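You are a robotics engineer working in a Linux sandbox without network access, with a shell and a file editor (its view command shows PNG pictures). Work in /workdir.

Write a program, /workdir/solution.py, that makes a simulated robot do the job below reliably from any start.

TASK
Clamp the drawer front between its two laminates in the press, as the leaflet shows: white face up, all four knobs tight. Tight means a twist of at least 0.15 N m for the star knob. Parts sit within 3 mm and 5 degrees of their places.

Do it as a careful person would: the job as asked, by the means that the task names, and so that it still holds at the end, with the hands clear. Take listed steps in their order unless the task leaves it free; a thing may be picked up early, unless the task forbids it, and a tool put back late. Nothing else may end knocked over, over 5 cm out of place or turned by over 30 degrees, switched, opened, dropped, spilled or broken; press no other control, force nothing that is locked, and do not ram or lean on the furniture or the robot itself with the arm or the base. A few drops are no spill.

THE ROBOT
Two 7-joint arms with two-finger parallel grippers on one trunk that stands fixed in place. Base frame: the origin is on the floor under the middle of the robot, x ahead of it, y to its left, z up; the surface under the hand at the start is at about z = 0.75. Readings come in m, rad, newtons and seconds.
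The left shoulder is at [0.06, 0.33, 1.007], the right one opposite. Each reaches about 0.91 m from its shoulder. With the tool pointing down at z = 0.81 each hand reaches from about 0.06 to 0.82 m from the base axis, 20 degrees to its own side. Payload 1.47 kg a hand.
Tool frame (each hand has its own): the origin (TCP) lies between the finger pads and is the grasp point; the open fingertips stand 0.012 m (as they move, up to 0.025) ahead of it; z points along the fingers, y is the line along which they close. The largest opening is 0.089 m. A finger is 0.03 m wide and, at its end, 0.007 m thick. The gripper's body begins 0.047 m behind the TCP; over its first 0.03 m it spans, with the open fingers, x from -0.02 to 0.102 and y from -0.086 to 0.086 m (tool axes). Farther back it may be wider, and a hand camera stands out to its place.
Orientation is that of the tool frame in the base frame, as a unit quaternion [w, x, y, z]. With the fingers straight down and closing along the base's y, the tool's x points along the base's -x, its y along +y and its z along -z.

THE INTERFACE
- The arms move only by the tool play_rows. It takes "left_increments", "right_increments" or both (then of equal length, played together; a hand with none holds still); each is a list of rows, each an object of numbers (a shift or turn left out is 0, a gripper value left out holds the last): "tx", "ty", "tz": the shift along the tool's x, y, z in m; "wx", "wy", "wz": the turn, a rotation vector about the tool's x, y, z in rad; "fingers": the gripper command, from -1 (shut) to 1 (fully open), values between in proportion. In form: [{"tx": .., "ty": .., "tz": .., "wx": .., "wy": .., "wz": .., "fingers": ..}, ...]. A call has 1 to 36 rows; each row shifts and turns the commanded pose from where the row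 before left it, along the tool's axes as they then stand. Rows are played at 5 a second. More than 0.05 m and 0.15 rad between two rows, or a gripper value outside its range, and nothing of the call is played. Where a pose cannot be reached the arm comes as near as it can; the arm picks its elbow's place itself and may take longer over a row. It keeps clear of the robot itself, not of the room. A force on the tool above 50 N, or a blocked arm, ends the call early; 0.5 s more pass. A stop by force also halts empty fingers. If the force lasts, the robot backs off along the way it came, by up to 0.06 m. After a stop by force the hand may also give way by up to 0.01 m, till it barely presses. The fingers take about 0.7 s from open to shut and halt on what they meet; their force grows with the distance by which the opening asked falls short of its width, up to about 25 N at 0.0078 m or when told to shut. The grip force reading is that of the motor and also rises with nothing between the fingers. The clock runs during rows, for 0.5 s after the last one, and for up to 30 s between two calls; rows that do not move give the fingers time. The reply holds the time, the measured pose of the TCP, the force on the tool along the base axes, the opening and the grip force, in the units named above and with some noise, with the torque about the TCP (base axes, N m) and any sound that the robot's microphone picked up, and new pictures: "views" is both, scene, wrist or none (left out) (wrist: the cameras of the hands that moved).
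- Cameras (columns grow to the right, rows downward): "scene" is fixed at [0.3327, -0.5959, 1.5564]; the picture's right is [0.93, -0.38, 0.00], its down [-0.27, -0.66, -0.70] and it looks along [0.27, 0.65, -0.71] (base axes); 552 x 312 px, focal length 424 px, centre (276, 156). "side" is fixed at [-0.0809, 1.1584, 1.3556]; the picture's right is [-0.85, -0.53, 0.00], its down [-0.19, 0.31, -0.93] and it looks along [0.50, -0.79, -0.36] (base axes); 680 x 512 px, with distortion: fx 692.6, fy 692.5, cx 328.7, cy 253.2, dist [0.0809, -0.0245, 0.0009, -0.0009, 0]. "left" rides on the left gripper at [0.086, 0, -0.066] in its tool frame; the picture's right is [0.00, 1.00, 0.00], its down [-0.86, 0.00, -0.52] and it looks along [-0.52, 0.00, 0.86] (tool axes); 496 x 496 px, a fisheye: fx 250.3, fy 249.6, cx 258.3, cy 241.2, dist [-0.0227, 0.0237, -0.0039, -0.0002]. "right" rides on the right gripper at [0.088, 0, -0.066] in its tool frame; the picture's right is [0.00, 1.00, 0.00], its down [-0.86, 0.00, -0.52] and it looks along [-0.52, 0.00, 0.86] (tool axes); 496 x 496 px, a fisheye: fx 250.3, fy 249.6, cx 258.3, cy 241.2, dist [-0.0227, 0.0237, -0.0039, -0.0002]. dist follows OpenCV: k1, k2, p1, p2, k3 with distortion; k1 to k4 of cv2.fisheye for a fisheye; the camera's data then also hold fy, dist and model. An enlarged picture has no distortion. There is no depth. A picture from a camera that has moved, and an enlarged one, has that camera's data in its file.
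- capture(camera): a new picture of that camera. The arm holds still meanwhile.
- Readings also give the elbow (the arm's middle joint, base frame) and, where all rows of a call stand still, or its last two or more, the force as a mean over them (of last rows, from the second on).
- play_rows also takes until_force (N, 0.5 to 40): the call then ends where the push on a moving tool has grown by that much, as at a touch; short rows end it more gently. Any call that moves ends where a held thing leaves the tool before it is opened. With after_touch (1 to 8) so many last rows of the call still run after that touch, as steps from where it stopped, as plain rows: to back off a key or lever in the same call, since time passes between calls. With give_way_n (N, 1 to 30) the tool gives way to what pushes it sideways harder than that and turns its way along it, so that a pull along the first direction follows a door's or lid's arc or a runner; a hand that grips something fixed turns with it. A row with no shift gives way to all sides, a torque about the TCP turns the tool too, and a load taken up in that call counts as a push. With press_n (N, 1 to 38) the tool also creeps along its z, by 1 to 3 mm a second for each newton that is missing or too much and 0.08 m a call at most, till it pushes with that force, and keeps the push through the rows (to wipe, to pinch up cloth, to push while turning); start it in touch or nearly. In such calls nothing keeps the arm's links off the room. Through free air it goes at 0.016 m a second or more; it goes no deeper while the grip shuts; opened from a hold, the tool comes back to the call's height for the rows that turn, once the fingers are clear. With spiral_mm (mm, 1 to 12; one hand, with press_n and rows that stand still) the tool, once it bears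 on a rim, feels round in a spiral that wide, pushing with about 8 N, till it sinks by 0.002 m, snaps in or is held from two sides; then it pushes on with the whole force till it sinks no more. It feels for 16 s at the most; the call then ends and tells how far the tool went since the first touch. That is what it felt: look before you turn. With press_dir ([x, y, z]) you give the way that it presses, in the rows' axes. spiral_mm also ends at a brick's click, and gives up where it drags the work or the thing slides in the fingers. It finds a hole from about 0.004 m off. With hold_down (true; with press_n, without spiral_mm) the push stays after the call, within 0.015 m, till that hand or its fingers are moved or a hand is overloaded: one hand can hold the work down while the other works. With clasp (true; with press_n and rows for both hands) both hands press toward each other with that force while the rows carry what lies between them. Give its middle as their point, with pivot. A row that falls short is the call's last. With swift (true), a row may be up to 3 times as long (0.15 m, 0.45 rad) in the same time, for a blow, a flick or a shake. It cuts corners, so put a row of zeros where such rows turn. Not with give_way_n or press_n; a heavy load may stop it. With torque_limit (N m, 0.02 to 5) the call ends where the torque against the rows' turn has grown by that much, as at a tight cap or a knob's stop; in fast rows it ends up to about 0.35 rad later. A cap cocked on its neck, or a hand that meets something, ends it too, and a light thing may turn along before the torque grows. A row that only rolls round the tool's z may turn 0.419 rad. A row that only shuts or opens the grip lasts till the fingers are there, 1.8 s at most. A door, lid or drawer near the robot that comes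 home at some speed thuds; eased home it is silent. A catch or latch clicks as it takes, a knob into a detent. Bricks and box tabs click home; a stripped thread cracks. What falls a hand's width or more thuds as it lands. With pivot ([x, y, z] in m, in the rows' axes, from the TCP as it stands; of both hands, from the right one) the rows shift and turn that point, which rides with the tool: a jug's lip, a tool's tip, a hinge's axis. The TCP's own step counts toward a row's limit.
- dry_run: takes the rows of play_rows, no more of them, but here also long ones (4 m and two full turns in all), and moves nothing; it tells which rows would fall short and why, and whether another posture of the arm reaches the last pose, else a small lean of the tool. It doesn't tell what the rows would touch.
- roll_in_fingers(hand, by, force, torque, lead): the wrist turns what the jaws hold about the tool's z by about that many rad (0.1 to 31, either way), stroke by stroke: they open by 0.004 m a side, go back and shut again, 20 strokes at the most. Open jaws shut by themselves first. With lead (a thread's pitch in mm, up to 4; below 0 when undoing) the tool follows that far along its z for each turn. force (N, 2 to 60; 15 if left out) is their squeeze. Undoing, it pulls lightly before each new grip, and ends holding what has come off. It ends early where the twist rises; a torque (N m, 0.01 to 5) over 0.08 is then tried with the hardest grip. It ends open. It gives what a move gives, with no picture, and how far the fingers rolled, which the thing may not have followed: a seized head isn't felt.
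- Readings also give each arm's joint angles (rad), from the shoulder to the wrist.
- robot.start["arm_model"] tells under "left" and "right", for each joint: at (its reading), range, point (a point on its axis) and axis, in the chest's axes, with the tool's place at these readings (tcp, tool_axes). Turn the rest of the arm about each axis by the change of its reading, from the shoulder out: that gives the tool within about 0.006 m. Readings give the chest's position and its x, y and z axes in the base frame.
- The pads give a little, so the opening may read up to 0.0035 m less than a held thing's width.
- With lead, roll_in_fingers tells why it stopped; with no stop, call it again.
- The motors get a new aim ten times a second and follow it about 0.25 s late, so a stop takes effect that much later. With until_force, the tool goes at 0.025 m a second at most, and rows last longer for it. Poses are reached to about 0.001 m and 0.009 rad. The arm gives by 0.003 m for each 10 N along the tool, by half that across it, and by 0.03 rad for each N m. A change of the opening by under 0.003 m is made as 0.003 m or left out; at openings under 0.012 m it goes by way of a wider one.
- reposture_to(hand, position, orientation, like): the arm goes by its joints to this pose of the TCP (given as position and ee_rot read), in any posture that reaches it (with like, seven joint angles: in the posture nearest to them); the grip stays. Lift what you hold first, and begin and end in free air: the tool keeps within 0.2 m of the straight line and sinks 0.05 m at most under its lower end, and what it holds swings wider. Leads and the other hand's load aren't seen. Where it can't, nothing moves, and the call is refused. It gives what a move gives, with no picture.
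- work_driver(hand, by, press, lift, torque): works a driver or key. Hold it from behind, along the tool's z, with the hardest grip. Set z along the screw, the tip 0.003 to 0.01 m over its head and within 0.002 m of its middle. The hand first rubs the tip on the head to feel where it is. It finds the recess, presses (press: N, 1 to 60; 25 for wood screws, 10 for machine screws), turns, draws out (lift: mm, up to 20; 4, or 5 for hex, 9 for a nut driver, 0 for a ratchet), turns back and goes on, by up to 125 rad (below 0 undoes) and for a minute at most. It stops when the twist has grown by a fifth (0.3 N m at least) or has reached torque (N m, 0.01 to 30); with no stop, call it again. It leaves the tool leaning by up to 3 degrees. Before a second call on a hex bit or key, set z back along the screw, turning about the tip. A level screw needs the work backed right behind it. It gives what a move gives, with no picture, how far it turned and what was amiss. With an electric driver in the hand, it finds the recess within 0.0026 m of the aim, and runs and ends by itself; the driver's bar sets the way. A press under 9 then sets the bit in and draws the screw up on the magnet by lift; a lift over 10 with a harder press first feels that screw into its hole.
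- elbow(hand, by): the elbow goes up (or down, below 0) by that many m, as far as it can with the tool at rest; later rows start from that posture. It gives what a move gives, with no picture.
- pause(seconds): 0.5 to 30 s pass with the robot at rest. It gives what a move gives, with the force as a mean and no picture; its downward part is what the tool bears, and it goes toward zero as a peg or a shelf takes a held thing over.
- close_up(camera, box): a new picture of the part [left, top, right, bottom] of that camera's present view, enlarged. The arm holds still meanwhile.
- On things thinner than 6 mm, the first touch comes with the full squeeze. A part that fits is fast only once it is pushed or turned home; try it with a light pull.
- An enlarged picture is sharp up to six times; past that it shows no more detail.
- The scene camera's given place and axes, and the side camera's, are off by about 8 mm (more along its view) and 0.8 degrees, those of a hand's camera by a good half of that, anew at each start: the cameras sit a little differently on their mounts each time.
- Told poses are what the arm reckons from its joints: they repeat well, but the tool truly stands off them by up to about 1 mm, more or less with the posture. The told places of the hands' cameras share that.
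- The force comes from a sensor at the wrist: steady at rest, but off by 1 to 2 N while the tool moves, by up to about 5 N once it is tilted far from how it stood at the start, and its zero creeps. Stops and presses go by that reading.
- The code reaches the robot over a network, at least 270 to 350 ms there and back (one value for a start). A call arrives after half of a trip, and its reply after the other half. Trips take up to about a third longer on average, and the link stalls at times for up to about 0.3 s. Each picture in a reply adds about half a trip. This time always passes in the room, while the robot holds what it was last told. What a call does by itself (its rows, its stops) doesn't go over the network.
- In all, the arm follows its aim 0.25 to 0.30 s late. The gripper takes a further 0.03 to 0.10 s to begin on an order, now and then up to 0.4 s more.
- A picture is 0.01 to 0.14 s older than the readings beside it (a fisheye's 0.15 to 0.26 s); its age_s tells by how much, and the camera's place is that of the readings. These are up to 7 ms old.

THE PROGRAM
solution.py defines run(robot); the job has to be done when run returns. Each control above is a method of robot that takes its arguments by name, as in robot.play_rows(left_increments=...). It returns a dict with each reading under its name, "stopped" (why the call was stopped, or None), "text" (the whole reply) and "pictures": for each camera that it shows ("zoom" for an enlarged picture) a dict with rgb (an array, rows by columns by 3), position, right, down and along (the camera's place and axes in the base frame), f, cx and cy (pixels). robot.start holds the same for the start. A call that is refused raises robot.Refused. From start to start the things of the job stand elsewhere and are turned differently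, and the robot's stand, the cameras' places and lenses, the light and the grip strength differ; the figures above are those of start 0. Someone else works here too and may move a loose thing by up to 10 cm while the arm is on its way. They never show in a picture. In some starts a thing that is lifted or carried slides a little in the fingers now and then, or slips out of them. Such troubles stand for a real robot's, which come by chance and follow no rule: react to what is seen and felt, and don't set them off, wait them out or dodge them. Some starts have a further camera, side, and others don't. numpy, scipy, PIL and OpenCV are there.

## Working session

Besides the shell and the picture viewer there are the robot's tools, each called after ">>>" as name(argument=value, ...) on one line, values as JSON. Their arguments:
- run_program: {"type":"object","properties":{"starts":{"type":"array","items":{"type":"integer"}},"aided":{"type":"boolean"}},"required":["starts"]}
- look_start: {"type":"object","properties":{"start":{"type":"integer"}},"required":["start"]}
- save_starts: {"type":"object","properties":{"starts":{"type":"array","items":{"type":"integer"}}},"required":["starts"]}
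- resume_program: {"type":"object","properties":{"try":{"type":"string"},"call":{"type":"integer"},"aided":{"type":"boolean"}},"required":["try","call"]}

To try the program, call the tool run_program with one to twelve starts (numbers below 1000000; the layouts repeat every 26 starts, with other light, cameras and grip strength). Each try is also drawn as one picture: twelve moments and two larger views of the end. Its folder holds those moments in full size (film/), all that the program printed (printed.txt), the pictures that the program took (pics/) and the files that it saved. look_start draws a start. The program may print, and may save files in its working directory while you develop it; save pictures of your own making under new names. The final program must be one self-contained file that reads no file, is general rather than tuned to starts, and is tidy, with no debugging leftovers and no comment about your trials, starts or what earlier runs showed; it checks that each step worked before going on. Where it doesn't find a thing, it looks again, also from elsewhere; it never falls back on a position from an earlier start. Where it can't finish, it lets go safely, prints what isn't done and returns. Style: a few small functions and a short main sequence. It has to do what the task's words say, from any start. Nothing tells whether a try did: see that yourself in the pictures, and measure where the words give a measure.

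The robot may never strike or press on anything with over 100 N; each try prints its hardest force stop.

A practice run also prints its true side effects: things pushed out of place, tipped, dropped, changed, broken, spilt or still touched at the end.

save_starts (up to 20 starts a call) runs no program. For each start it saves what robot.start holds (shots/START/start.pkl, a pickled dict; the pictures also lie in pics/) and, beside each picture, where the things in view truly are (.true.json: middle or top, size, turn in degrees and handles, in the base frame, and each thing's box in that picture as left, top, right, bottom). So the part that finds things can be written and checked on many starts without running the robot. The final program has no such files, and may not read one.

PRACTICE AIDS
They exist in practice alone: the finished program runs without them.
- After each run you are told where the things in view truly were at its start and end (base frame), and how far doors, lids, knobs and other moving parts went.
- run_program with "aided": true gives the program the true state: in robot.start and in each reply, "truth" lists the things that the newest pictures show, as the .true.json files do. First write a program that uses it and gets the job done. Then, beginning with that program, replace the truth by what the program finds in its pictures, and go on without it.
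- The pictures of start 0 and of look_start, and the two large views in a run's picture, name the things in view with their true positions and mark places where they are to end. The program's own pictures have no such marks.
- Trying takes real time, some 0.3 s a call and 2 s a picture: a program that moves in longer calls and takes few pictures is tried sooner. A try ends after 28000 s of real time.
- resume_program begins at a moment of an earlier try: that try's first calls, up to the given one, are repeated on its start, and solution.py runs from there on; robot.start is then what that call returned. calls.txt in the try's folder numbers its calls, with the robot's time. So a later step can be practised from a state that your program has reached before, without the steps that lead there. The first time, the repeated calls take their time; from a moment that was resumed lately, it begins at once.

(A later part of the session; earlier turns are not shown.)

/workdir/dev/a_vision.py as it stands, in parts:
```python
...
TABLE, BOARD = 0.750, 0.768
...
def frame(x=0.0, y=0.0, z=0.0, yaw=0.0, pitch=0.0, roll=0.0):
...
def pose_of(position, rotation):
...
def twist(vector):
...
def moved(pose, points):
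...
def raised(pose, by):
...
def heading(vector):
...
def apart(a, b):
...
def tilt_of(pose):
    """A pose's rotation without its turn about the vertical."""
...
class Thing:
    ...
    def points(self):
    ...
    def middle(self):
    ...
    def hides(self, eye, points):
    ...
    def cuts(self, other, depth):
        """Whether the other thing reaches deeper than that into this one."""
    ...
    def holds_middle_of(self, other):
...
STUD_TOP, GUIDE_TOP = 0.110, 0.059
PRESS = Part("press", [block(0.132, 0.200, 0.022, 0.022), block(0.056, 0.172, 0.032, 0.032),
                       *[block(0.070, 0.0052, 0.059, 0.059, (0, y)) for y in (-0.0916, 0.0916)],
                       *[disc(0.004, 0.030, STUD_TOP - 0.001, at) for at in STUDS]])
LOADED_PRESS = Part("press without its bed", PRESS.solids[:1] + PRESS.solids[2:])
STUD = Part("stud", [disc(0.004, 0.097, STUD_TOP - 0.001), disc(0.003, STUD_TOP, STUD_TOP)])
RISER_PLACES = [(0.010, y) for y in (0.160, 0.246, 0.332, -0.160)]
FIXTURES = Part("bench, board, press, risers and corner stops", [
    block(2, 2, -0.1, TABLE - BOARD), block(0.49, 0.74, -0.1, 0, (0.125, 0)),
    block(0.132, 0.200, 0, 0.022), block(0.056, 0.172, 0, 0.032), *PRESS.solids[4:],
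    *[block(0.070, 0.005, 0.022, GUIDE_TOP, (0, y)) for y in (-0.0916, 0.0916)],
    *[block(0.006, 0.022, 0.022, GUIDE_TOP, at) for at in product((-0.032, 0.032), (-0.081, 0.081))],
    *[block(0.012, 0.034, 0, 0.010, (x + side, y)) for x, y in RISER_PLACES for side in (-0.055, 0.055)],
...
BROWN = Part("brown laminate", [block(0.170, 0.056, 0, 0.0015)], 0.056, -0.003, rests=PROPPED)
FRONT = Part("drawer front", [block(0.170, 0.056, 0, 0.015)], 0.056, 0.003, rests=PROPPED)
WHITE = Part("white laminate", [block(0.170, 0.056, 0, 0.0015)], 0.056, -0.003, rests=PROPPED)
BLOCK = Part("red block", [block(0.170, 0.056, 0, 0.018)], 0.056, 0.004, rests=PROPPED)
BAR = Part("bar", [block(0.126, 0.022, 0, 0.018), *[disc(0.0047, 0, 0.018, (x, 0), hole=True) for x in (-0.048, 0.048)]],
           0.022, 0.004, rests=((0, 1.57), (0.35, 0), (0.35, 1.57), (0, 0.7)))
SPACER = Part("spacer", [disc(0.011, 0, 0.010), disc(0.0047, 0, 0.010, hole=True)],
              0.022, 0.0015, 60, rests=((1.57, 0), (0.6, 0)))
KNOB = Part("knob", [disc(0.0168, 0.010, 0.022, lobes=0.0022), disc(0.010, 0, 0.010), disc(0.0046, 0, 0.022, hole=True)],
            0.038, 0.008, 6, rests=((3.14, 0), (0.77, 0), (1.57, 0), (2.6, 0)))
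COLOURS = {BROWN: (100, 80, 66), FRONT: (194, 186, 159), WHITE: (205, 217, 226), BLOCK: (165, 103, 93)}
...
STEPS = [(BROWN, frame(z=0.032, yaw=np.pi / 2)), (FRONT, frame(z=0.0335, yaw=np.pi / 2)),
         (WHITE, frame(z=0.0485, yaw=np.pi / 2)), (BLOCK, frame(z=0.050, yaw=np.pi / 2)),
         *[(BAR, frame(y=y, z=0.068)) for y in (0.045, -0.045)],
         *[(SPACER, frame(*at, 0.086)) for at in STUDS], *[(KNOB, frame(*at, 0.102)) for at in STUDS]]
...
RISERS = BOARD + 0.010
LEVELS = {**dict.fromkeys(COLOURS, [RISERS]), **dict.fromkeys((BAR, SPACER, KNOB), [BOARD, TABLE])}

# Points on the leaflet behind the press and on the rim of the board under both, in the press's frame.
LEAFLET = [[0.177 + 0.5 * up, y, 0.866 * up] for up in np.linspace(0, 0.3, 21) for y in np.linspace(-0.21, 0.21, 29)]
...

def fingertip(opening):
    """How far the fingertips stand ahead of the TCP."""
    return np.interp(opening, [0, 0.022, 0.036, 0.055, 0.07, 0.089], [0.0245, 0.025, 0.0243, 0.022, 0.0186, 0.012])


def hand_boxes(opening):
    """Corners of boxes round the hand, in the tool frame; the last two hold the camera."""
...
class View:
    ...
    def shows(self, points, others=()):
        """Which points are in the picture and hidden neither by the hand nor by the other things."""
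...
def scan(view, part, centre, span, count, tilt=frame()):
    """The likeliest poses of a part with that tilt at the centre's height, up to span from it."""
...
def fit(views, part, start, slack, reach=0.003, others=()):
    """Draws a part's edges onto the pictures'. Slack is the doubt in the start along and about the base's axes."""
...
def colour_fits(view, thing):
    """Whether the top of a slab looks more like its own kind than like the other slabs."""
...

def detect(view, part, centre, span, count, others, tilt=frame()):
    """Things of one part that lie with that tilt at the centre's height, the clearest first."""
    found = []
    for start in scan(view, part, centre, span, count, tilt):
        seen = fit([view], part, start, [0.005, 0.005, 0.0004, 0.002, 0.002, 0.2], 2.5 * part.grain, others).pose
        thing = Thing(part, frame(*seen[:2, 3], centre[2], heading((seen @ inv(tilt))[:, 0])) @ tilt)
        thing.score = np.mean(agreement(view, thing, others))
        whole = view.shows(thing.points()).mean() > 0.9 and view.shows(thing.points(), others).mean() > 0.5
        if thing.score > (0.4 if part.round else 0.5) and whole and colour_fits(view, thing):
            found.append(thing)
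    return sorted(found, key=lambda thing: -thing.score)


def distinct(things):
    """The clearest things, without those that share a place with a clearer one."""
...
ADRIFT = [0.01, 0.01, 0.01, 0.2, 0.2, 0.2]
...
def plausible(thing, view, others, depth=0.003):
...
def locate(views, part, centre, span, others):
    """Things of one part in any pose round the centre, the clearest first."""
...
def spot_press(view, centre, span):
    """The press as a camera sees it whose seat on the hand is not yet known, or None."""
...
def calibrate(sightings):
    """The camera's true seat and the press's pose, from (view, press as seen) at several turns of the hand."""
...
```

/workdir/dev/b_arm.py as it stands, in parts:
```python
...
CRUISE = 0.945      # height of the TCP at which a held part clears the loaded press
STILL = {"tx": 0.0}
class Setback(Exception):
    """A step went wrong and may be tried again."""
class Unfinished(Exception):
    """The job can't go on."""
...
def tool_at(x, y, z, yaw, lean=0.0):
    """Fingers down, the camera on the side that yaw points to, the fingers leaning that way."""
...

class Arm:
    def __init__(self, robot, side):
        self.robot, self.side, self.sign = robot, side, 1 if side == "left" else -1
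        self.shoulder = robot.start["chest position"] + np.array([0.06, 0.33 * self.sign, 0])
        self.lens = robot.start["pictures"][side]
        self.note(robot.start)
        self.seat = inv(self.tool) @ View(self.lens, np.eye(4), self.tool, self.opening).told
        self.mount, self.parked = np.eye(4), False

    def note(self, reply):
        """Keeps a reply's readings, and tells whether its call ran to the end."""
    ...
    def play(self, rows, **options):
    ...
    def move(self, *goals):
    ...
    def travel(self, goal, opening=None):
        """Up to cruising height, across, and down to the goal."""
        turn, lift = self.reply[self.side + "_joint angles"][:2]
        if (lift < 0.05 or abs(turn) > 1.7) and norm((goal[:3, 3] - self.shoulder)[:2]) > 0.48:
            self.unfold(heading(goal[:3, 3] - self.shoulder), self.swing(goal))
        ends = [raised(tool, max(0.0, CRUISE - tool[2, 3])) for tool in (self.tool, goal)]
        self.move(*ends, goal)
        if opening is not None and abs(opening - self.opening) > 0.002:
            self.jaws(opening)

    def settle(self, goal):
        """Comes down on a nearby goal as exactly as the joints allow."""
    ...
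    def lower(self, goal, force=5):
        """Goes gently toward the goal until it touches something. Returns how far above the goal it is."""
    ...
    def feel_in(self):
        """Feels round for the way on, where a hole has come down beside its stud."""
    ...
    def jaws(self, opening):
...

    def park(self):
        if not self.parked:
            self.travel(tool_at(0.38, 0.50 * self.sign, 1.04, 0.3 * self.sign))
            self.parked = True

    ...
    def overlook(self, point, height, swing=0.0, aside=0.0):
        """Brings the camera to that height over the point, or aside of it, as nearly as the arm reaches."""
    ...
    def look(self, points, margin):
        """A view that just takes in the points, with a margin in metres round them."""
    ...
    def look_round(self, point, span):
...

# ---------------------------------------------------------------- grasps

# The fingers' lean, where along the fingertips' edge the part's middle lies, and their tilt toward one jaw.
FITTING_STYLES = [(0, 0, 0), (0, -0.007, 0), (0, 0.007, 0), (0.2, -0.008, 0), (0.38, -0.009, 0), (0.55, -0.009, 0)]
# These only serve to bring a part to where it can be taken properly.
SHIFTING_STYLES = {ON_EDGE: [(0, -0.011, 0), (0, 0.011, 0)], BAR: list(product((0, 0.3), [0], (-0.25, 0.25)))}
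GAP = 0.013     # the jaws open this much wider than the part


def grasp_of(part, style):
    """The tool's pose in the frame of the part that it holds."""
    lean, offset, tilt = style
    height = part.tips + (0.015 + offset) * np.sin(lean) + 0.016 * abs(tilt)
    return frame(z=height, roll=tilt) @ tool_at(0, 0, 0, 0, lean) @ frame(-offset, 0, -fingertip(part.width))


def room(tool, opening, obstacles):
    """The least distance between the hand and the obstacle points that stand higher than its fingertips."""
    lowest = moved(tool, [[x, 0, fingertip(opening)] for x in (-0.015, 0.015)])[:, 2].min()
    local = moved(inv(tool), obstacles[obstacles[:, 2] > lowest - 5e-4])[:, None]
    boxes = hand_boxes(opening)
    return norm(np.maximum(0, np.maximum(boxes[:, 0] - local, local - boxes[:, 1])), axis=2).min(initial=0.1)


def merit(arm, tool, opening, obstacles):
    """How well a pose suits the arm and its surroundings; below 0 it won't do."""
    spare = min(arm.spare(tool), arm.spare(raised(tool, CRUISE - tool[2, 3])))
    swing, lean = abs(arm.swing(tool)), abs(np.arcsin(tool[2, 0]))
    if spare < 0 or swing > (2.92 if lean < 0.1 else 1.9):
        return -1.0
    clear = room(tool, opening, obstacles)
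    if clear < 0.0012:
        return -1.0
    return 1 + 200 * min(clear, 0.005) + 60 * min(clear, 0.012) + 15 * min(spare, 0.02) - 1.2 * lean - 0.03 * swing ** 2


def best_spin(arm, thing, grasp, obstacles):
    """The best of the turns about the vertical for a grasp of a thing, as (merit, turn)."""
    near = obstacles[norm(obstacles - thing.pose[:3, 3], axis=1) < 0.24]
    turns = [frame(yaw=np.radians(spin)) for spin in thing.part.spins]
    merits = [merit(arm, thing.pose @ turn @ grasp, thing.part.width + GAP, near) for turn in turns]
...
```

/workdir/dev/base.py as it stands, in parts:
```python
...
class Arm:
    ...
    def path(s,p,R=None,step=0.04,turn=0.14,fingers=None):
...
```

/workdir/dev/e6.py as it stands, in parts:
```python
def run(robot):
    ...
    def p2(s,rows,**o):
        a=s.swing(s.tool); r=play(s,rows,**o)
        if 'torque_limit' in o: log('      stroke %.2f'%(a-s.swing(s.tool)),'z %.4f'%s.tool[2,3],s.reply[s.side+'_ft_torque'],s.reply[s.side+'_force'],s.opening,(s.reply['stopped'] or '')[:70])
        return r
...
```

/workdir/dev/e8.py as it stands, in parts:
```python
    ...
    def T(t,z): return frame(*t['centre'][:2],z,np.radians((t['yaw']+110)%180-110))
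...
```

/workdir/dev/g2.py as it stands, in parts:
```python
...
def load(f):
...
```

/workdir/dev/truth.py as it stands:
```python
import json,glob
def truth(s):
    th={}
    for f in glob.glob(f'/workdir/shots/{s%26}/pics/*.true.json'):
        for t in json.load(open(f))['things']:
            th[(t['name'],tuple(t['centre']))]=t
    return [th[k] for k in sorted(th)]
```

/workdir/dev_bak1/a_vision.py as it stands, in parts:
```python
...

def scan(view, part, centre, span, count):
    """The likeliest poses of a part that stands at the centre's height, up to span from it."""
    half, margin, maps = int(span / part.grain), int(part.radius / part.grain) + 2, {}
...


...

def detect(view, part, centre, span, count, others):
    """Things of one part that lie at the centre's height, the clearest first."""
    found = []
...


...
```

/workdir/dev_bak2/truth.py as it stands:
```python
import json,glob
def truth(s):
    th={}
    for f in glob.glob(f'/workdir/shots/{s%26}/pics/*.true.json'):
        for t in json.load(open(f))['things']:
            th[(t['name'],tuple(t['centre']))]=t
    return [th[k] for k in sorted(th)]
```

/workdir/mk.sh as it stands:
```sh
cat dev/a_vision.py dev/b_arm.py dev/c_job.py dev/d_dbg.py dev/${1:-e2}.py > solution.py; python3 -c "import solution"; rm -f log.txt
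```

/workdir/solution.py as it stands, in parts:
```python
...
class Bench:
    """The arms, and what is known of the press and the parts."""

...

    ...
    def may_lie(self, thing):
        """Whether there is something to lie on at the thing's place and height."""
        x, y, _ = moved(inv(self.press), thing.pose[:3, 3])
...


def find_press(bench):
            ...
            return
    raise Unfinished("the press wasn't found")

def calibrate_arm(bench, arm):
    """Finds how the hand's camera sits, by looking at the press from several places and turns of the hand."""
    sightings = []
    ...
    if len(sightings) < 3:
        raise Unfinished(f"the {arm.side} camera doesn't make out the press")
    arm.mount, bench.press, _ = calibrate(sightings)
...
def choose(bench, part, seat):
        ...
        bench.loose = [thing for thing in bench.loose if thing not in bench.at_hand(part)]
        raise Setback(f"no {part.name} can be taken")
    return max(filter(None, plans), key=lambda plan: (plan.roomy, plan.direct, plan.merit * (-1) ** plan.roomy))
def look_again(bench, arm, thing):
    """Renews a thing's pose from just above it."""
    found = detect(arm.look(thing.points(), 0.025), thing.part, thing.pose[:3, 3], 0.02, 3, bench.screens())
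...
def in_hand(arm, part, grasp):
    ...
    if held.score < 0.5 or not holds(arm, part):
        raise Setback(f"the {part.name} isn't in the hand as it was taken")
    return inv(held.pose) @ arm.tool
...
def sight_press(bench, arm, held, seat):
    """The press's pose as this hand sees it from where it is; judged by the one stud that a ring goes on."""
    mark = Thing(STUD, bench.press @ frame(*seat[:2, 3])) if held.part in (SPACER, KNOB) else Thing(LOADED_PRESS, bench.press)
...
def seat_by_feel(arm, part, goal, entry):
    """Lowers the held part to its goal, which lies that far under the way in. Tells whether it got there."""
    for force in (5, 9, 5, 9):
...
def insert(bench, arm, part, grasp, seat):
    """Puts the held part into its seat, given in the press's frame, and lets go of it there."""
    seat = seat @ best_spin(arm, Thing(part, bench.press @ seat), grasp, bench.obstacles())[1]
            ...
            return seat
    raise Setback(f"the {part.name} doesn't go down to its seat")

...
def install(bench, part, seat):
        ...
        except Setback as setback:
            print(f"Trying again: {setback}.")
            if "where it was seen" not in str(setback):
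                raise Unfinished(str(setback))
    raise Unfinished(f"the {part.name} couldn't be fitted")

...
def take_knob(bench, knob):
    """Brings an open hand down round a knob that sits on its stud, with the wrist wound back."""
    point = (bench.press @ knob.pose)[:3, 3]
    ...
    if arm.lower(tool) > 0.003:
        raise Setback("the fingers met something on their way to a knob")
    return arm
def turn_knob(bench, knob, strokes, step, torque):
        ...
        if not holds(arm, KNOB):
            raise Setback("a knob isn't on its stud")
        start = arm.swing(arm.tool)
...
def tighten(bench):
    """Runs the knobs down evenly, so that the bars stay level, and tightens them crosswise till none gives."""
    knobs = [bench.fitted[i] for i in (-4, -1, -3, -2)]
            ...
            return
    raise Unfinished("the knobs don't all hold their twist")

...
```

```bash
cd /workdir && python3 - <<'E'
s=open('dev/b_arm.py').read()
def rep(a,b):
    global s
    assert s.count(a)==1,(s.count(a),a)
    s=s.replace(a,b)
def between(a,b,new):
    global s
    i=s.index(a); j=s.index(b,i) if b else len(s); s=s[:i]+new+s[j:]
rep('''class Arm:
''','''def backed(tool, by):
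    """A pose that far above the tool's, on the line along which the jaws slide off what they hold."""
    way = [0, 0, 1] - tool[2, 1] * tool[:3, 1]
    return frame(*by * way / norm(way)) @ tool


class Arm:
''')
rep('''        self.mount, self.parked = np.eye(4), False
''','''        self.mount, self.parked = np.eye(4), False
        self.load = None    # what the jaws are at, in the tool's frame
''')
rep('''        ends = [raised(tool, max(0.0, CRUISE - tool[2, 3])) for tool in (self.tool, goal)]
        self.move(*ends, goal)
''','''        first, last = (raised(tool, max(0.0, CRUISE - tool[2, 3])) for tool in (self.tool, goal))
        righted = [frame(*first[:3, 3], heading(first[:, 0])) @ tilt_of(goal)] if self.load else []
        self.move(first, *righted, last, goal)
''')
rep('''    def park(self):
''','''    def width(self):
        return width_of(self.load.part, inv(self.load.pose))

    def holds(self):
        return abs(self.opening - self.width()) < 0.0045

    def let_go(self):
        self.jaws(self.width() + 0.011)
        self.load = None
        self.move(backed(self.tool, 0.055))

    def park(self):
''')
between('# ---------------------------------------------------------------- grasps',None,'''# ---------------------------------------------------------------- grasps

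GAP = 0.013     # the jaws open this much wider than the part

# The fingers' lean, and where along the fingertips' edge the part's middle lies.
STYLES = [(0, 0), (0, -0.007), (0, 0.007), (0.2, -0.008), (0.38, -0.009), (0.55, -0.009)]


def grasp_of(part, lean=0.0, offset=0.0):
    """The tool's pose in the frame of an upright part that it holds."""
    return tool_at(0, 0, part.tips + (0.015 + offset) * np.sin(lean), 0, lean) @ frame(-offset, 0, -fingertip(part.width))


def width_of(part, grasp):
    return part.height if abs(grasp[2, 1]) > 0.7 else part.width


def odd_grasps(thing):
    """Grasps anywhere along a thing's middle line, for one that lies askew or hemmed in."""
    part, axes, up = thing.part, thing.pose[:3, :3].T, np.array([0, 0, 1])
    if part.round:
        lines = [frame(yaw=heading(axes[2]), pitch=np.arccos(axes[2, 2].clip(-1, 1))) @ spin for spin in part.spins]
        lines, shifts = [line[:3, 1] for line in lines if abs(line[2, 1]) < 0.05], (-0.011, 0, 0.011)
    else:
        line = min(axes[1:], key=lambda axis: abs(axis[2]))
        lines, shifts = (line, -line), np.linspace(-1, 1, 9) * (part.points[:, 0].max() - 0.017)
    depths = [depth for depth in (0.0, 0.004, 0.008) if depth + part.height / 2 > 0.004]
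    for line, shift, depth, lean in product(lines, shifts, depths, (0, -0.3, 0.3, -0.55, 0.6)):
        ahead = np.cross(up, line) / norm(np.cross(up, line))
        tool = pose_of(thing.middle(), Rotation.from_matrix(np.c_[ahead, line, np.cross(ahead, line)])) @ frame(pitch=lean)
        tool = tool @ frame(x=shift) if part.round else frame(*shift * axes[0]) @ tool
        grasp = inv(thing.pose) @ tool
        yield grasp @ frame(z=depth - fingertip(width_of(part, grasp)))


def hand_corners(tool, opening):
    boxes = hand_boxes(opening)
    return moved(tool, np.vstack([boxes[:, corner, [0, 1, 2]] for corner in product((0, 1), repeat=3)]))


class Surroundings:
    """The things and points that a hand must keep off."""

    def __init__(self, things, points):
        self.things, self.points = things, np.vstack([points] + [thing.points()[::2] for thing in things])

    def room(self, tool, opening):
        """The least distance between the hand and what stands higher than its fingertips."""
        lowest = moved(tool, list(product((-0.015, 0.015), (-opening / 2, opening / 2), [fingertip(opening)])))[:, 2].min()
        near = self.points[(self.points[:, 2] > lowest - 5e-4) & (norm(self.points - tool[:3, 3], axis=1) < 0.24)]
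        local, boxes = moved(inv(tool), near)[:, None], hand_boxes(opening)
        return norm(np.maximum(0, np.maximum(boxes[:, 0] - local, local - boxes[:, 1])), axis=2).min(initial=0.1)

    def merit(self, arm, tool, opening):
        """How well a pose suits the arm and the surroundings; below 0 it won't do."""
        spare = min(arm.spare(tool), arm.spare(raised(tool, CRUISE - tool[2, 3])))
        swing, lean = abs(arm.swing(tool)), np.arccos(min(1.0, -tool[2, 2]))
        if spare < 0 or lean > 0.95 or swing > (2.92 if lean < 0.1 else 1.9):
            return -1.0
        corners, sky = hand_corners(tool, opening), tool[:3, 3] + [0, 0, 50]
        clear = self.room(tool, opening)
        if clear < 0.0012 or any(thing.hides(sky, corners).any() for thing in self.things):
            return -1.0
        return 1.5 + 200 * min(clear, 0.005) + 60 * min(clear, 0.012) + 15 * min(spare, 0.02) - 1.2 * lean - 0.03 * swing ** 2

    def best_spin(self, arm, thing, grasp):
        """The best of a thing's like-looking turns for a grasp of it, as (merit, turn)."""
        opening = width_of(thing.part, grasp) + GAP
        return max(((self.merit(arm, thing.pose @ spin @ grasp, opening), spin) for spin in thing.part.spins),
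                   key=lambda option: option[0])
''')
open('dev/b_arm.py','w').write(s)
E
cat > dev/c_job.py <<'E'


# ---------------------------------------------------------------- finding things

class Bench:
    """The arms, and what is known of the press and the parts."""

    def __init__(self, robot):
        self.arms = [Arm(robot, "left"), Arm(robot, "right")]
        self.press = None
        self.loose = []
        self.fitted = []    # their poses are in the press's frame
        self.trail = None   # where the part that is due was last known to be
        self.tried = []     # the tool's poses at the picks of that part

    def use(self, arm):
        for other in self.arms:
            if other is not arm:
                other.park()
        return arm

    def nearest_arm(self, point):
        return self.use(min(self.arms, key=lambda arm: norm((point - arm.shoulder)[:2]) + 0.03 * arm.parked))

    def settled(self):
        """The things that stay where they are."""
        return [Thing(FIXTURES, self.press)] + [Thing(thing.part, self.press @ thing.pose) for thing in self.fitted]

    def around(self, but=None):
        """What the hand must keep off; the room under a fitted knob can't be entered from above."""
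        shafts = [Thing(KNOB, raised(t.pose, z)) for t in self.settled() if t.part is KNOB for z in (-0.02, -0.04)]
        return Surroundings([t for t in self.settled() + shafts + self.loose if t is not but], moved(self.press, KEEP_OFF))

    def at_hand(self, part):
        return [thing for thing in self.loose if thing.part is part]

    def missing(self, part):
        return sum(kind is part for kind, _ in STEPS[len(self.fitted):]) - len(self.at_hand(part))

    def forget(self, thing):
        self.loose.remove(thing)
        self.trail = thing.middle()

    def may_lie(self, thing):
        """Whether there is something to lie on at the thing's place and height."""
        x, y, _ = moved(inv(self.press), thing.pose[:3, 3])
        on_board, in_press = -0.12 < x < 0.37 and abs(y) < 0.37, abs(x) < 0.07 and abs(y) < 0.105
        return on_board == (thing.pose[2, 3] > TABLE + 0.005) and not in_press


def find_press(bench):
    for x, y in product((0.60, 0.48, 0.72), (0.12, 0.30, -0.06, -0.24, 0.48, -0.42)):
        point = np.array([x, y, BOARD])
        arm = bench.nearest_arm(point)
        arm.overlook(point, 0.33)
        bench.press = spot_press(arm.look_round(point, 0.23), point, 0.14)
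        if bench.press is not None:
            return
    raise Unfinished("the press wasn't found")


def calibrate_arm(bench, arm):
    """Finds how the hand's camera sits, by looking at the press from several places and turns of the hand."""
    sightings = []
    for swing, y in ((2.1, 0), (1.1, 0), (0, 0.06), (0, -0.06), (-1.1, 0), (-2.1, 0), (-1.6, 0), (-0.5, 0), (0.5, 0), (1.6, 0)):
        bench.use(arm).overlook(moved(bench.press, [0, y, 0]), 0.26, swing)
        view = arm.look(moved(bench.press, PRESS.points), 0.02)
        seen = spot_press(view, bench.press[:3, 3], 0.04)
        if seen is not None:
            sightings.append((view, seen))
        if len(sightings) == 6:
            break
    if len(sightings) < 3:
        raise Unfinished(f"the {arm.side} camera doesn't make out the press")
    arm.mount, bench.press, _ = calibrate(sightings)


def tiles(bench):
    return [moved(bench.press, [x, y, 0]) for k, y in enumerate((0.28, 0.12, -0.06, -0.22, -0.37))
            for x in (-0.11, 0.01, 0.13)[::(-1) ** k]]


def glance(bench, parts, point):
    """Things of those parts that lie flat on their usual ground round a point, as one look from above shows them."""
    arm = bench.nearest_arm(point)
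    arm.overlook(point, 0.27)
    view = arm.look_round(np.r_[point[:2], BOARD], 0.16)
    found = [thing for part in parts for z in LEVELS[part]
             for thing in detect(view, part, np.r_[point[:2], z], 0.16, 6, bench.settled())]
    return distinct([thing for thing in found if bench.may_lie(thing) and view.shows(thing.points()).mean() > 0.9])


def survey(bench):
    for point in tiles(bench):
        bench.loose = distinct(bench.loose + glance(bench, LEVELS, point))


def views_round(bench, point, swings, span):
    """Views of a point on a slant, with the hand at each of those turns."""
    arm, views = bench.nearest_arm(point), []
    for swing in swings:
        arm.overlook(point, 0.26, swing * arm.sign, 0.12 if abs(swing) > 0.5 else 0.0)
        views.append(arm.look_round(point, span))
    return views


def scrutinize(bench, parts, point):
    """Things of those parts round a point, in any pose and on any ground."""
    views = views_round(bench, np.r_[point[:2], BOARD + 0.02], (0, 1.7, -2.2), 0.14)
    return [thing for part in parts for thing in locate(views, part, point, 0.12, bench.settled())]


def verified(bench, guess):
    """A guessed thing as fresh views from three sides show it, or None."""
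    part, others = guess.part, bench.settled()
    views = views_round(bench, guess.middle(), (-1.0, 0.9, 2.6), part.radius + 0.02)
    thing = fit(views, part, guess.pose, ADRIFT, 0.003, others)
    if thing.score < 0.5 or not plausible(thing, views[0], others):
        return None
    if thing.pose[2, 2] < 0 and part is not KNOB:
        thing.pose = thing.pose @ frame(z=part.height, roll=np.pi)
    if norm(thing.pose[2, :2]) * part.radius < 0.0012 and thing.pose[2, 2] > 0:
        x, y, z = thing.pose[:3, 3]
        z = min((TABLE, BOARD, RISERS, z), key=lambda level: abs(level - z) + 0.002 * (level == z))
        thing.pose = frame(x, y, z, heading(thing.pose[:, 0]))
    return thing


def hunt(bench, part, seat):
    """Looks ever farther afield and ever more closely till all things of a part are found."""
    def in_seat(*_):
        return [Thing(part, bench.press @ seat)] * (norm((bench.trail - bench.press[:3, 3])[:2]) < 0.15)

    places = sorted(tiles(bench), key=lambda point: norm(point - bench.trail))
    searches = [*product((in_seat, glance, scrutinize), [bench.trail]), *product((glance, scrutinize), places)]
    for search, point in searches:
        guessed = search(bench, [part], point) if bench.missing(part) > 0 else []
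        for guess in [g for g in guessed if not any(t.holds_middle_of(g) for t in bench.at_hand(part))][:3]:
            thing = verified(bench, guess) if bench.missing(part) > 0 else None
            bench.loose = distinct(bench.loose + [thing] * bool(thing))


# ---------------------------------------------------------------- planning

@dataclass
class Plan:
    arm: Arm
    thing: Thing
    grasp: np.ndarray
    direct: bool    # whether the grasp also serves for fitting the thing
    roomy: bool
    merit: float


def free_spots(bench, thing):
    """Where a thing can be left and taken up again: a slab on risers, anything thick on the table before the board."""
    spots = [frame(x, y, RISERS - BOARD) for x, y in RISER_PLACES if thing.part in COLOURS]
    spots += [frame(-0.175, y, TABLE - BOARD, np.pi / 2) for y in (-0.05, 0.03, 0.11, -0.13) if thing.part.tips > 0]
    return [bench.press @ spot for spot in spots if not any(
        Thing(thing.part, bench.press @ spot).cuts(other, -0.02) for other in bench.loose if other is not thing)]


def way_to_leave(around, arm, part, grasp, spots):
    """The best (merit, tool's pose) for putting a part down: upright, or else tipped so that it falls upright."""
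    options, opening = [(-1.0, None)], width_of(part, grasp) + GAP
    for spot in spots:
        merit, turn = around.best_spin(arm, Thing(part, spot), grasp)
        options.append((merit + 6 * (merit > 0), spot @ turn @ grasp))
    if max(merit for merit, _ in options) < 0:
        for spot, (yaw, lean, roll) in product(spots, [(0, 0.8, 0), (0, -0.55, 0), *product((1.57, -1.57), [0], (0.9, -0.9))]):
            tool = tool_at(0, 0, 0, yaw, lean) @ frame(roll=roll)
            held = Thing(part, tool @ inv(grasp))
            lowest = min(held.points()[:, 2].min(), hand_corners(tool, opening)[:, 2].min() - 0.001)
            tool[:3, 3] = spot[:3, 3] - [*held.middle()[:2], lowest]
            merit, upright = around.merit(arm, tool, opening), held.pose[2, 2] if part is KNOB else abs(held.pose[2, 2])
            options.append((0.2 * merit + 2 * (1 + upright) * (merit > 0), tool))
    return max(options, key=lambda option: option[0])


def plans_for(bench, thing, seat, odd):
    """Ways to take a thing: by its usual grasps, or by odd ones."""
    part, around, spots = thing.part, bench.around(but=thing), free_spots(bench, thing)
    takings = []
    for arm, grasp in product(bench.arms, odd_grasps(thing) if odd else [grasp_of(part, *style) for style in STYLES]):
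        width = width_of(part, grasp)
        merit, turn = (around.merit(arm, thing.pose @ grasp, width + GAP), frame()) if odd else around.best_spin(arm, thing, grasp)
        tool = thing.pose @ turn @ grasp
        tries = sum(abs(tool - earlier)[:3].max() < 0.1 and apart(tool, earlier) < 0.005 for earlier in bench.tried)
        if merit > 0 and tries < 2 and around.room(tool, width - 0.002) > 0:
            x, _, z = moved(inv(tool), thing.middle())
            takings.append((merit - 0.8 * tries - 15 * abs(x) - 40 * odd * z, arm, turn @ grasp))
    for taking, arm, grasp in sorted(takings, key=lambda option: -option[0])[:40]:
        fitting = around.best_spin(arm, Thing(part, bench.press @ seat), grasp)[0]
        leaving = fitting if fitting > 0 else way_to_leave(around, arm, part, grasp, spots)[0]
        if leaving > 0:
            roomy = around.room(thing.pose @ grasp, width_of(part, grasp) + GAP) > 0.004
            yield Plan(arm, thing, grasp, fitting > 0, roomy, taking + leaving)


def best_plan(bench, thing, seat):
    def rank(plan):
        return plan.roomy, plan.direct, plan.merit

    plans = list(plans_for(bench, thing, seat, odd=False))
    if not any(plan.roomy for plan in plans):
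        plans += plans_for(bench, thing, seat, odd=True)
    return max(plans, key=rank, default=None)


def choose(bench, part, seat):
    """The plan to go on with, if any. Awkward things go first, as the press gets ever more in their way."""
    plans = filter(None, [best_plan(bench, thing, seat) for thing in bench.at_hand(part)])
    return max(plans, key=lambda plan: (plan.roomy, plan.direct, plan.merit * (-1) ** plan.roomy), default=None)


# ---------------------------------------------------------------- moving things

def look_again(bench, arm, thing):
    """Renews a thing's pose from just above it."""
    part, view = thing.part, arm.look(thing.points(), 0.025)
    if thing.pose[2, 2] > 0.999:
        found = detect(view, part, thing.pose[:3, 3], 0.02, 3, bench.settled())
    else:
        found = [fit([view], part, thing.pose, [0.001, 0.001, 0.0003, 0.003, 0.003, 0.03], 0.002, bench.settled())]
    if not found or found[0].score < 0.4:
        bench.forget(thing)
        raise Setback(f"the {part.name} isn't where it was seen")
    period, turn = 2 * np.pi / part.ways, heading((inv(thing.pose) @ found[0].pose)[:, 0])
    thing.pose = found[0].pose @ frame(yaw=-period * round(turn / period))


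def pick(bench, plan):
    arm, thing, name = plan.arm, plan.thing, plan.thing.part.name
    width = width_of(thing.part, plan.grasp)
    bench.tried.append(thing.pose @ plan.grasp)
    bench.use(arm).travel(backed(thing.pose @ plan.grasp, 0.055), width + GAP)
    look_again(bench, arm, thing)
    tool = thing.pose @ plan.grasp
    if bench.around(but=thing).merit(arm, tool, width + GAP) < 0:
        raise Setback(f"the {name} needs another grasp")
    arm.settle(backed(tool, 0.035))
    bench.forget(thing)
    arm.load = Thing(thing.part, inv(plan.grasp))
    if arm.lower(tool) > 0.002:
        raise Setback(f"the fingers met something on their way to the {name}")
    arm.jaws(width - 0.009)
    if not arm.holds():
        raise Setback(f"the fingers didn't get the {name}")


def set_down(bench, arm):
    """Leaves the held part where it can be taken afresh."""
    part, grasp = arm.load.part, inv(arm.load.pose)
    tool = way_to_leave(bench.around(), arm, part, grasp, free_spots(bench, arm.load))[1]
    if tool is None:
        raise Unfinished(f"there is no place to put the {part.name} down")
    arm.travel(raised(tool, 0.03))
    arm.lower(raised(tool, -0.003), 3)
    left = Thing(part, tool @ arm.load.pose)
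    bench.trail = left.middle()
    arm.let_go()
    bench.loose += [left] * (left.pose[2, 2] > 0.999)


def in_hand(arm):
    """Notes how the held part really lies in the fingers; it may have slid down in them."""
    part, expected = arm.load.part, arm.tool @ arm.load.pose
    view = arm.look(moved(expected, part.points), 0.012)
    fits = [fit([view], part, raised(expected, -slide), [0.004, 0.004, 0.001, 0.02, 0.02, 0.05]) for slide in np.arange(5) * 0.003]
    held = max(fits, key=lambda thing: thing.score - 4 * abs(thing.pose - expected)[2, 3])
    if held.score < 0.5 or not arm.holds():
        raise Setback(f"the {part.name} isn't in the hand as it was taken")
    arm.load = Thing(part, inv(arm.tool) @ held.pose)
    return held


def sight_press(bench, arm, held, seat):
    """The press's pose as this hand sees it from where it is; judged by the one stud that a ring goes on."""
    mark = Thing(STUD, bench.press @ frame(*seat[:2, 3])) if held.part.round else Thing(LOADED_PRESS, bench.press)
    view = arm.look(mark.points(), 0.008)
    seen = fit([view], mark.part, mark.pose, [0.002, 0.002, 0.0003, 0.002, 0.002, 0.01], 0.003, [held, *bench.settled()[1:]])
    return seen.pose @ inv(mark.pose) @ bench.press if seen.score > 0.45 else bench.press


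def seat_by_feel(arm, goal, entry):
    """Lowers the held part to its goal, which lies that far under the way in. Tells whether it got there."""
    part = arm.load.part
    overhang = max(0.0, -moved(inv(arm.load.pose), [0, 0, fingertip(part.width)])[2])
    for force in (5, 9, 5, 9):
        short = arm.lower(raised(goal, -0.002), force) - 0.002
        if not arm.holds():
            raise Setback(f"the {part.name} left the fingers")
        if force > 5 and short > entry - 0.003 and part not in COLOURS:
            arm.feel_in()
            short = arm.tool[2, 3] - goal[2, 3]
            goal[:2, 3] = arm.tool[:2, 3]
        if short < 0.003 + 1.3 * overhang:
            return True
    return False


def insert(bench, arm, seat):
    """Puts the held part into its seat, given in the press's frame, and lets go of it there."""
    part = arm.load.part
    seat = seat @ bench.around().best_spin(arm, Thing(part, bench.press @ seat), inv(arm.load.pose))[1]
    entry = (GUIDE_TOP if part in COLOURS else STUD_TOP) - seat[2, 3]
    hover = STUD_TOP + (0.028 if part.round else 0.018) - seat[2, 3]
    for _ in range(3):
        arm.travel(raised(bench.press @ seat @ inv(arm.load.pose), hover))
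        goal = sight_press(bench, arm, in_hand(arm), seat) @ seat @ inv(arm.load.pose)
        arm.settle(raised(goal, entry + 0.004))
        if seat_by_feel(arm, goal, entry):
            bench.trail = (bench.press @ seat)[:3, 3]
            arm.let_go()
            return confirm(bench, arm, Thing(part, bench.press @ seat))
    raise Setback(f"the {part.name} doesn't go down to its seat")


def confirm(bench, arm, meant):
    """Looks at a part that was just let go of in its seat."""
    view = arm.look(meant.points(), 0.012)
    seen = fit([view], meant.part, meant.pose, [0.002, 0.002, 0.001, 0.01, 0.01, 0.1], 0.002, [Thing(PRESS, bench.press)])
    if seen.score < 0.5 or not colour_fits(view, seen) or not seated(seen, meant.pose):
        raise Setback(f"the {meant.part.name} isn't seen in its seat")
    bench.loose.append(seen)


def seated(thing, seat):
    local = inv(seat) @ thing.pose
    square = thing.part.round or abs(local[1, 0]) < 0.05
    return square and local[2, 2] > (0.98 if thing.part.round else 0.998) and norm(local[:3, 3]) < 0.003


def free_hands(bench):
    """Puts down what a hand still holds after a setback, or opens it and draws it back."""
    for arm in bench.arms:
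        if arm.load and arm.holds():
            set_down(bench, arm)
        elif arm.load:
            bench.trail = arm.tool[:3, 3]
            arm.let_go()


def install(bench, part, seat):
    """Brings a part into its seat, whatever befalls it on the way."""
    bench.trail, bench.tried = np.mean([thing.middle() for thing in bench.at_hand(part)] or tiles(bench), axis=0), []
    for _ in range(14):
        try:
            free_hands(bench)
            done = [thing for thing in bench.at_hand(part) if seated(thing, bench.press @ seat)]
            if done:
                bench.loose.remove(done[0])
                return bench.fitted.append(Thing(part, seat))
            if bench.missing(part) > 0:
                hunt(bench, part, seat)
                continue
            plan = choose(bench, part, seat)
            if plan is None:
                raise Unfinished(f"no {part.name} can be taken")
            pick(bench, plan)
            if plan.direct:
                insert(bench, plan.arm, seat)
        except Setback as setback:
            print(f"Trying again: {setback}.")
    raise Unfinished(f"the {part.name} couldn't be fitted")


# ---------------------------------------------------------------- tightening

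SWEEP, TIGHT = 2.4, 0.33
SEATED = 0.0945     # height of a knob on the clamped stack, in the press's frame


def take_knob(bench, knob):
    """Brings an open hand down round a knob that sits on its stud, with the wrist wound back."""
    point = (bench.press @ knob.pose)[:3, 3]
    arm = bench.nearest_arm(point)
    tool = frame(*point, heading(point - arm.shoulder) + SWEEP) @ grasp_of(KNOB)
    arm.travel(raised(tool, 0.025), KNOB.width + GAP)
    arm.settle(raised(tool, 0.02))
    arm.load = Thing(KNOB, inv(grasp_of(KNOB)))
    if arm.lower(tool) > 0.003:
        raise Setback("the fingers met something on their way to a knob")
    return arm


def turn_knob(bench, knob, strokes, step, torque):
    """Turns a knob down in strokes of twelve steps till it resists with that torque. Returns the angle and the last twist."""
    arm, turned, twisted = take_knob(bench, knob), 0.0, 0.0
    for _ in range(strokes):
        start, idle = arm.swing(arm.tool), arm.reply[arm.side + "_ft_torque"][2]
        arm.jaws(KNOB.width - 0.009)
        if not arm.holds():
            raise Setback("a knob isn't on its stud")
        free = arm.play([{"tz": 0.0024 * step}] + [{"wz": step}] * 12, torque_limit=torque)
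        turned += start - arm.swing(arm.tool)
        if not free:
            arm.play([{"wz": 0.04}] * 3 + [STILL] * 3)
            twisted = arm.reply[arm.side + "_ft_torque"][2] - idle
            break
        arm.jaws(KNOB.width + GAP)
        arm.play([{"wz": -step}] * 12)
    knob.pose = frame(*knob.pose[:2, 3], max(SEATED, knob.pose[2, 3] - 0.00125 * turned / (2 * np.pi)))
    arm.let_go()
    return turned, twisted


def tighten(bench):
    """Runs the knobs down evenly, so that the bars stay level, and tightens them crosswise till none gives."""
    knobs = [bench.fitted[i] for i in (-4, -1, -3, -2)]
    for strokes, knob in product((7, 3), knobs):
        turn_knob(bench, knob, strokes, 2 * SWEEP / 12, 0.15)
    for _ in range(5):
        rounds = [turn_knob(bench, knob, 3, 0.08, TIGHT) for knob in knobs]
        if all(turned < 0.6 and twisted > 0.2 for turned, twisted in rounds):
            return
    raise Unfinished("the knobs don't all hold their twist")
E
python3 - <<'E'
s=open('/workdir/dev/a_vision.py').read()
def rep(a,b):
    global s
    assert s.count(a)==1,(s.count(a),a)
    s=s.replace(a,b)
i=s.index('# Points on the leaflet'); j=s.index('def fingertip')
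s=s[:i]+'''# Points on the leaflet, on the board's rim and on a fence before the tools beside the board, in the press's frame.
KEEP_OFF = [*[[0.177 + 0.5 * up, y, 0.866 * up] for up in np.linspace(0, 0.3, 21) for y in np.linspace(-0.21, 0.21, 29)],
            *product([-0.12], np.linspace(-0.37, 0.37, 150), [0]), *product(np.linspace(-0.12, 0.37, 100), [-0.37, 0.37], [0]),
            *product(np.linspace(-0.3, 0.3, 41), [0.445], np.linspace(0, 0.2, 14))]


'''+s[j:]
rep('''        whole = view.shows(thing.points()).mean() > 0.9 and view.shows(thing.points(), others).mean() > 0.5
        if thing.score > (0.4 if part.round else 0.5) and whole and colour_fits(view, thing):''','''        plain = view.shows(thing.points(), others).mean() > 0.5
        if thing.score > (0.4 if part.round else 0.5) and plain and colour_fits(view, thing):''')
rep('def detect(view, part, centre, span, count, others, tilt=frame()):\n    """Things of one part that lie with that tilt at','def detect(view, part, centre, span, count, others):\n    """Things of one part that lie flat at')
rep('scan(view, part, centre, span, count, tilt):\n        seen','scan(view, part, centre, span, count):\n        seen')
rep('heading((seen @ inv(tilt))[:, 0])) @ tilt)','heading(seen[:, 0])))')
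open('/workdir/dev/a_vision.py','w').write(s)
E
cat > dev/p1.py <<'E'
import sys,pickle; sys.path.insert(0,'dev'); sys.path.insert(0,'.')
src=''.join(open(f'dev/{n}.py').read() for n in('a_vision','b_arm','c_job'))
exec(src)
from truth import truth
np.set_printoptions(precision=4,suppress=True,linewidth=200)
def ps(T): return '(%.4f %.4f %.4f y%.1f p%.1f r%.1f)'%(*T[:3,3],*Rotation.from_matrix(T[:3,:3]).as_euler('ZYX',degrees=True))
NAMES={'brown backing laminate':BROWN,'plywood drawer front':FRONT,'white face laminate':WHITE,'red pressing block':BLOCK,'clamping bar':BAR,'steel spacer':SPACER,'star knob':KNOB}
def mkbench(s):
    class R: pass
    r=R(); r.start=pickle.load(open(f'shots/{s}/start.pkl','rb'))
    b=Bench(r)
    for t in truth(s):
        if t['name'] in NAMES:
            p=NAMES[t['name']]; yaw=np.radians(t['yaw'])
            if p is SPACER and 60<t['tilt']<120: b.loose.append(Thing(p,frame(*t['centre'],yaw+np.pi/2,1.56)@frame(z=-0.005))); continue
            z=t['centre'][2]-p.height/2; z=min([TABLE,BOARD,RISERS],key=lambda l:abs(l-z))
            b.loose.append(Thing(p,frame(*t['centre'][:2],z,yaw)))
        if t['name']=='laminate press': b.press=frame(*t['centre'][:2],BOARD)
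    if b.press is None: b.press=frame(0.595,b.at_hand(BROWN)[0].pose[1,3]-0.16,BOARD)
    return b
E
cat > dev/p2.py <<'E'
from p1 import *
import time
for s in map(int,sys.argv[1:]):
    b=mkbench(s); line=[]; t0=time.time()
    for part,seat in STEPS:
        for k in range(4):
            p=choose(b,part,seat)
            if p is None: line.append('FAIL '+part.name); break
            arm,thing,grasp,direct=p.arm,p.thing,p.grasp,p.direct
            tool=thing.pose@grasp; w=width_of(part,grasp)+GAP
            lean=np.degrees(np.arccos(min(1,-tool[2,2]))); rm=b.around(but=thing).room(tool,w)
            b.loose.remove(thing); sh=moved(inv(tool),thing.middle())[0]
            d='%s%s%s'%(thing.part.name[:3] if thing.pose[2,2]>0.9 else 'EDGE',arm.side[0].upper(),'/%d'%lean if lean>1 else '')+('(%.1f)'%(rm*1e3) if rm<0.005 else '')+('s%d'%(sh*1e3) if abs(sh)>0.0105 else '')
            if direct:
                m,turn=b.around().best_spin(arm,Thing(part,b.press@seat),grasp); rm=b.around().room(b.press@seat@turn@grasp,w)
                line.append(d+('[%.1f]'%(rm*1e3) if rm<0.005 else '')); b.fitted.append(Thing(part,seat)); break
            t=way_to_leave(b.around(),arm,part,grasp,free_spots(b,thing))[1]; P=t@inv(grasp); up=np.degrees(np.arccos(min(1,abs(P[2,2]))))
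            line.append(d+'>'+('%d'%up if up>1 else '')); b.loose.append(Thing(part,P if up<1 else frame(*P[:2,3],TABLE)))
    print(s,' '.join(line),'%.0fs'%(time.time()-t0),flush=True)
E
export OMP_NUM_THREADS=1; (python3 dev/p2.py $(seq 0 12) > /tmp/o0 2>&1 &) ; timeout 570 python3 dev/p2.py $(seq 13 25); sleep 10; cat /tmp/o0
```

```text
13 broL draL whiL redL barR/11 barR spaR/11 spaR spaR/21 spaR/11 knoL/11 knoL/11 knoL knoL 15s
14 broL draL whiL redR barR barR spaR/11 spaR spaR/11 spaR knoR/11 knoL/11 knoL/11 knoR/11 10s
15 broL draL whiL redL barR/11 barR spaR/11 spaR spaR/21 spaR/11 knoL/11 knoL/11 knoL knoL 15s
16 broL draL whiL redL barR/11 barR spaR/11 spaR spaR/21 spaR/11 knoL/11 knoL/11 knoL knoL 15s
17 broL draL whiL redR barR barR spaR/11 spaR spaR/11 EDGER/17s11>41 spaR knoR/11 knoL/11 knoL/11 knoR/11 9s
18 broL draL whiL redL barR/31 barLs46 spaR/11 spaR spaL/21 spaL/11 knoL/11 knoL/11 knoL knoL 21s
19 broL draL whiL redL barR/11 barR spaR/21 spaR/11 spaR/21 spaL knoL/11 knoL/11 knoL knoL 13s
20 broL draL whiL redL barR/21 barR spaR spaR spaL/21 spaR/11 knoL/11 knoL/11 knoL knoL 16s
21 broL draL whiL redL barR/34s-37 barL spaR/11 spaR spaL/11 EDGERs10>43 spaL knoL knoL/11 knoL knoL 19s
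22 broL draL whiL redL barL/21 barL spaR/31(4.1) spaR/21 spaR/31 spaL knoL/21 knoL/11 knoL knoL 17s
23 broL draL whiL redR(4.2) barR barR spaR/11 spaR spaR/11 spaR knoL/11 knoL/11 knoR/11 knoL 12s
24 broL draL whiL redL barL barR/31 spaR/21 spaR/11 spaL/21 spaL knoL/11 knoL knoL knoL 19s
25 broL draL whiL redL barR/31 barR spaR/11 spaR spaR/21 spaL knoL/11 knoL/11 knoL knoL 18s
0 broL draL whiL redL barR/11 barR spaR spaR spaL/11 spaL knoL/11 knoL/11 knoL knoL 18s
1 broL draL whiL redR barR barR spaR/21 spaR spaR/11 spaR knoL/11 knoL/11 knoR/11 knoL 12s
2 broL draL whiL redL barR/11 barR spaR/21 spaR spaR/21 spaR/11 knoL knoL/11 knoL knoL 14s
3 broL draL whiL redL barL/11(4.5) barR spaR/11 spaR spaR/21 spaR/11 knoL/11 knoL/11 knoL knoL 17s
4 broL draL whiL redR barR/11 barR spaR spaR spaR/11 spaR knoL/11 knoL/11 knoR/11 knoL 13s
5 broL draL whiL redL barR/21 barR spaR spaR spaR/21 spaR/11 knoL knoL/11 knoL knoL 17s
6 broL draL whiL redL barR/11 barR spaRs11 spaR/11 spaR/21 EDGERs11>43 spaL knoL/21 knoL/11 knoL knoL 16s
7 broL draL whiL redL barR/11 barR spaR/21 spaR spaR/21 spaL knoL/11 knoL/11 knoL knoL 16s
8 broL draL whiL redL barR/11 barR spaR spaR EDGERs10>43 spaL EDGERs-10>43 spaL knoL/11 knoL/11 knoL knoL 26s
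9 broL draL whiL redL barR/21 barR spaR spaR spaR/21 spaR/11 knoL/11 knoL/11 knoL knoL 16s
10 broL draL whiL redL barL barL spaLs11 spaR/11 spaL/21 spaL/11 knoL/11 knoL knoL knoL 22s
11 broL draL whiL redL barL barR/21 spaR/21 spaR/21 spaL/21 spaL/11 knoL/11 knoL knoL knoL 17s
```

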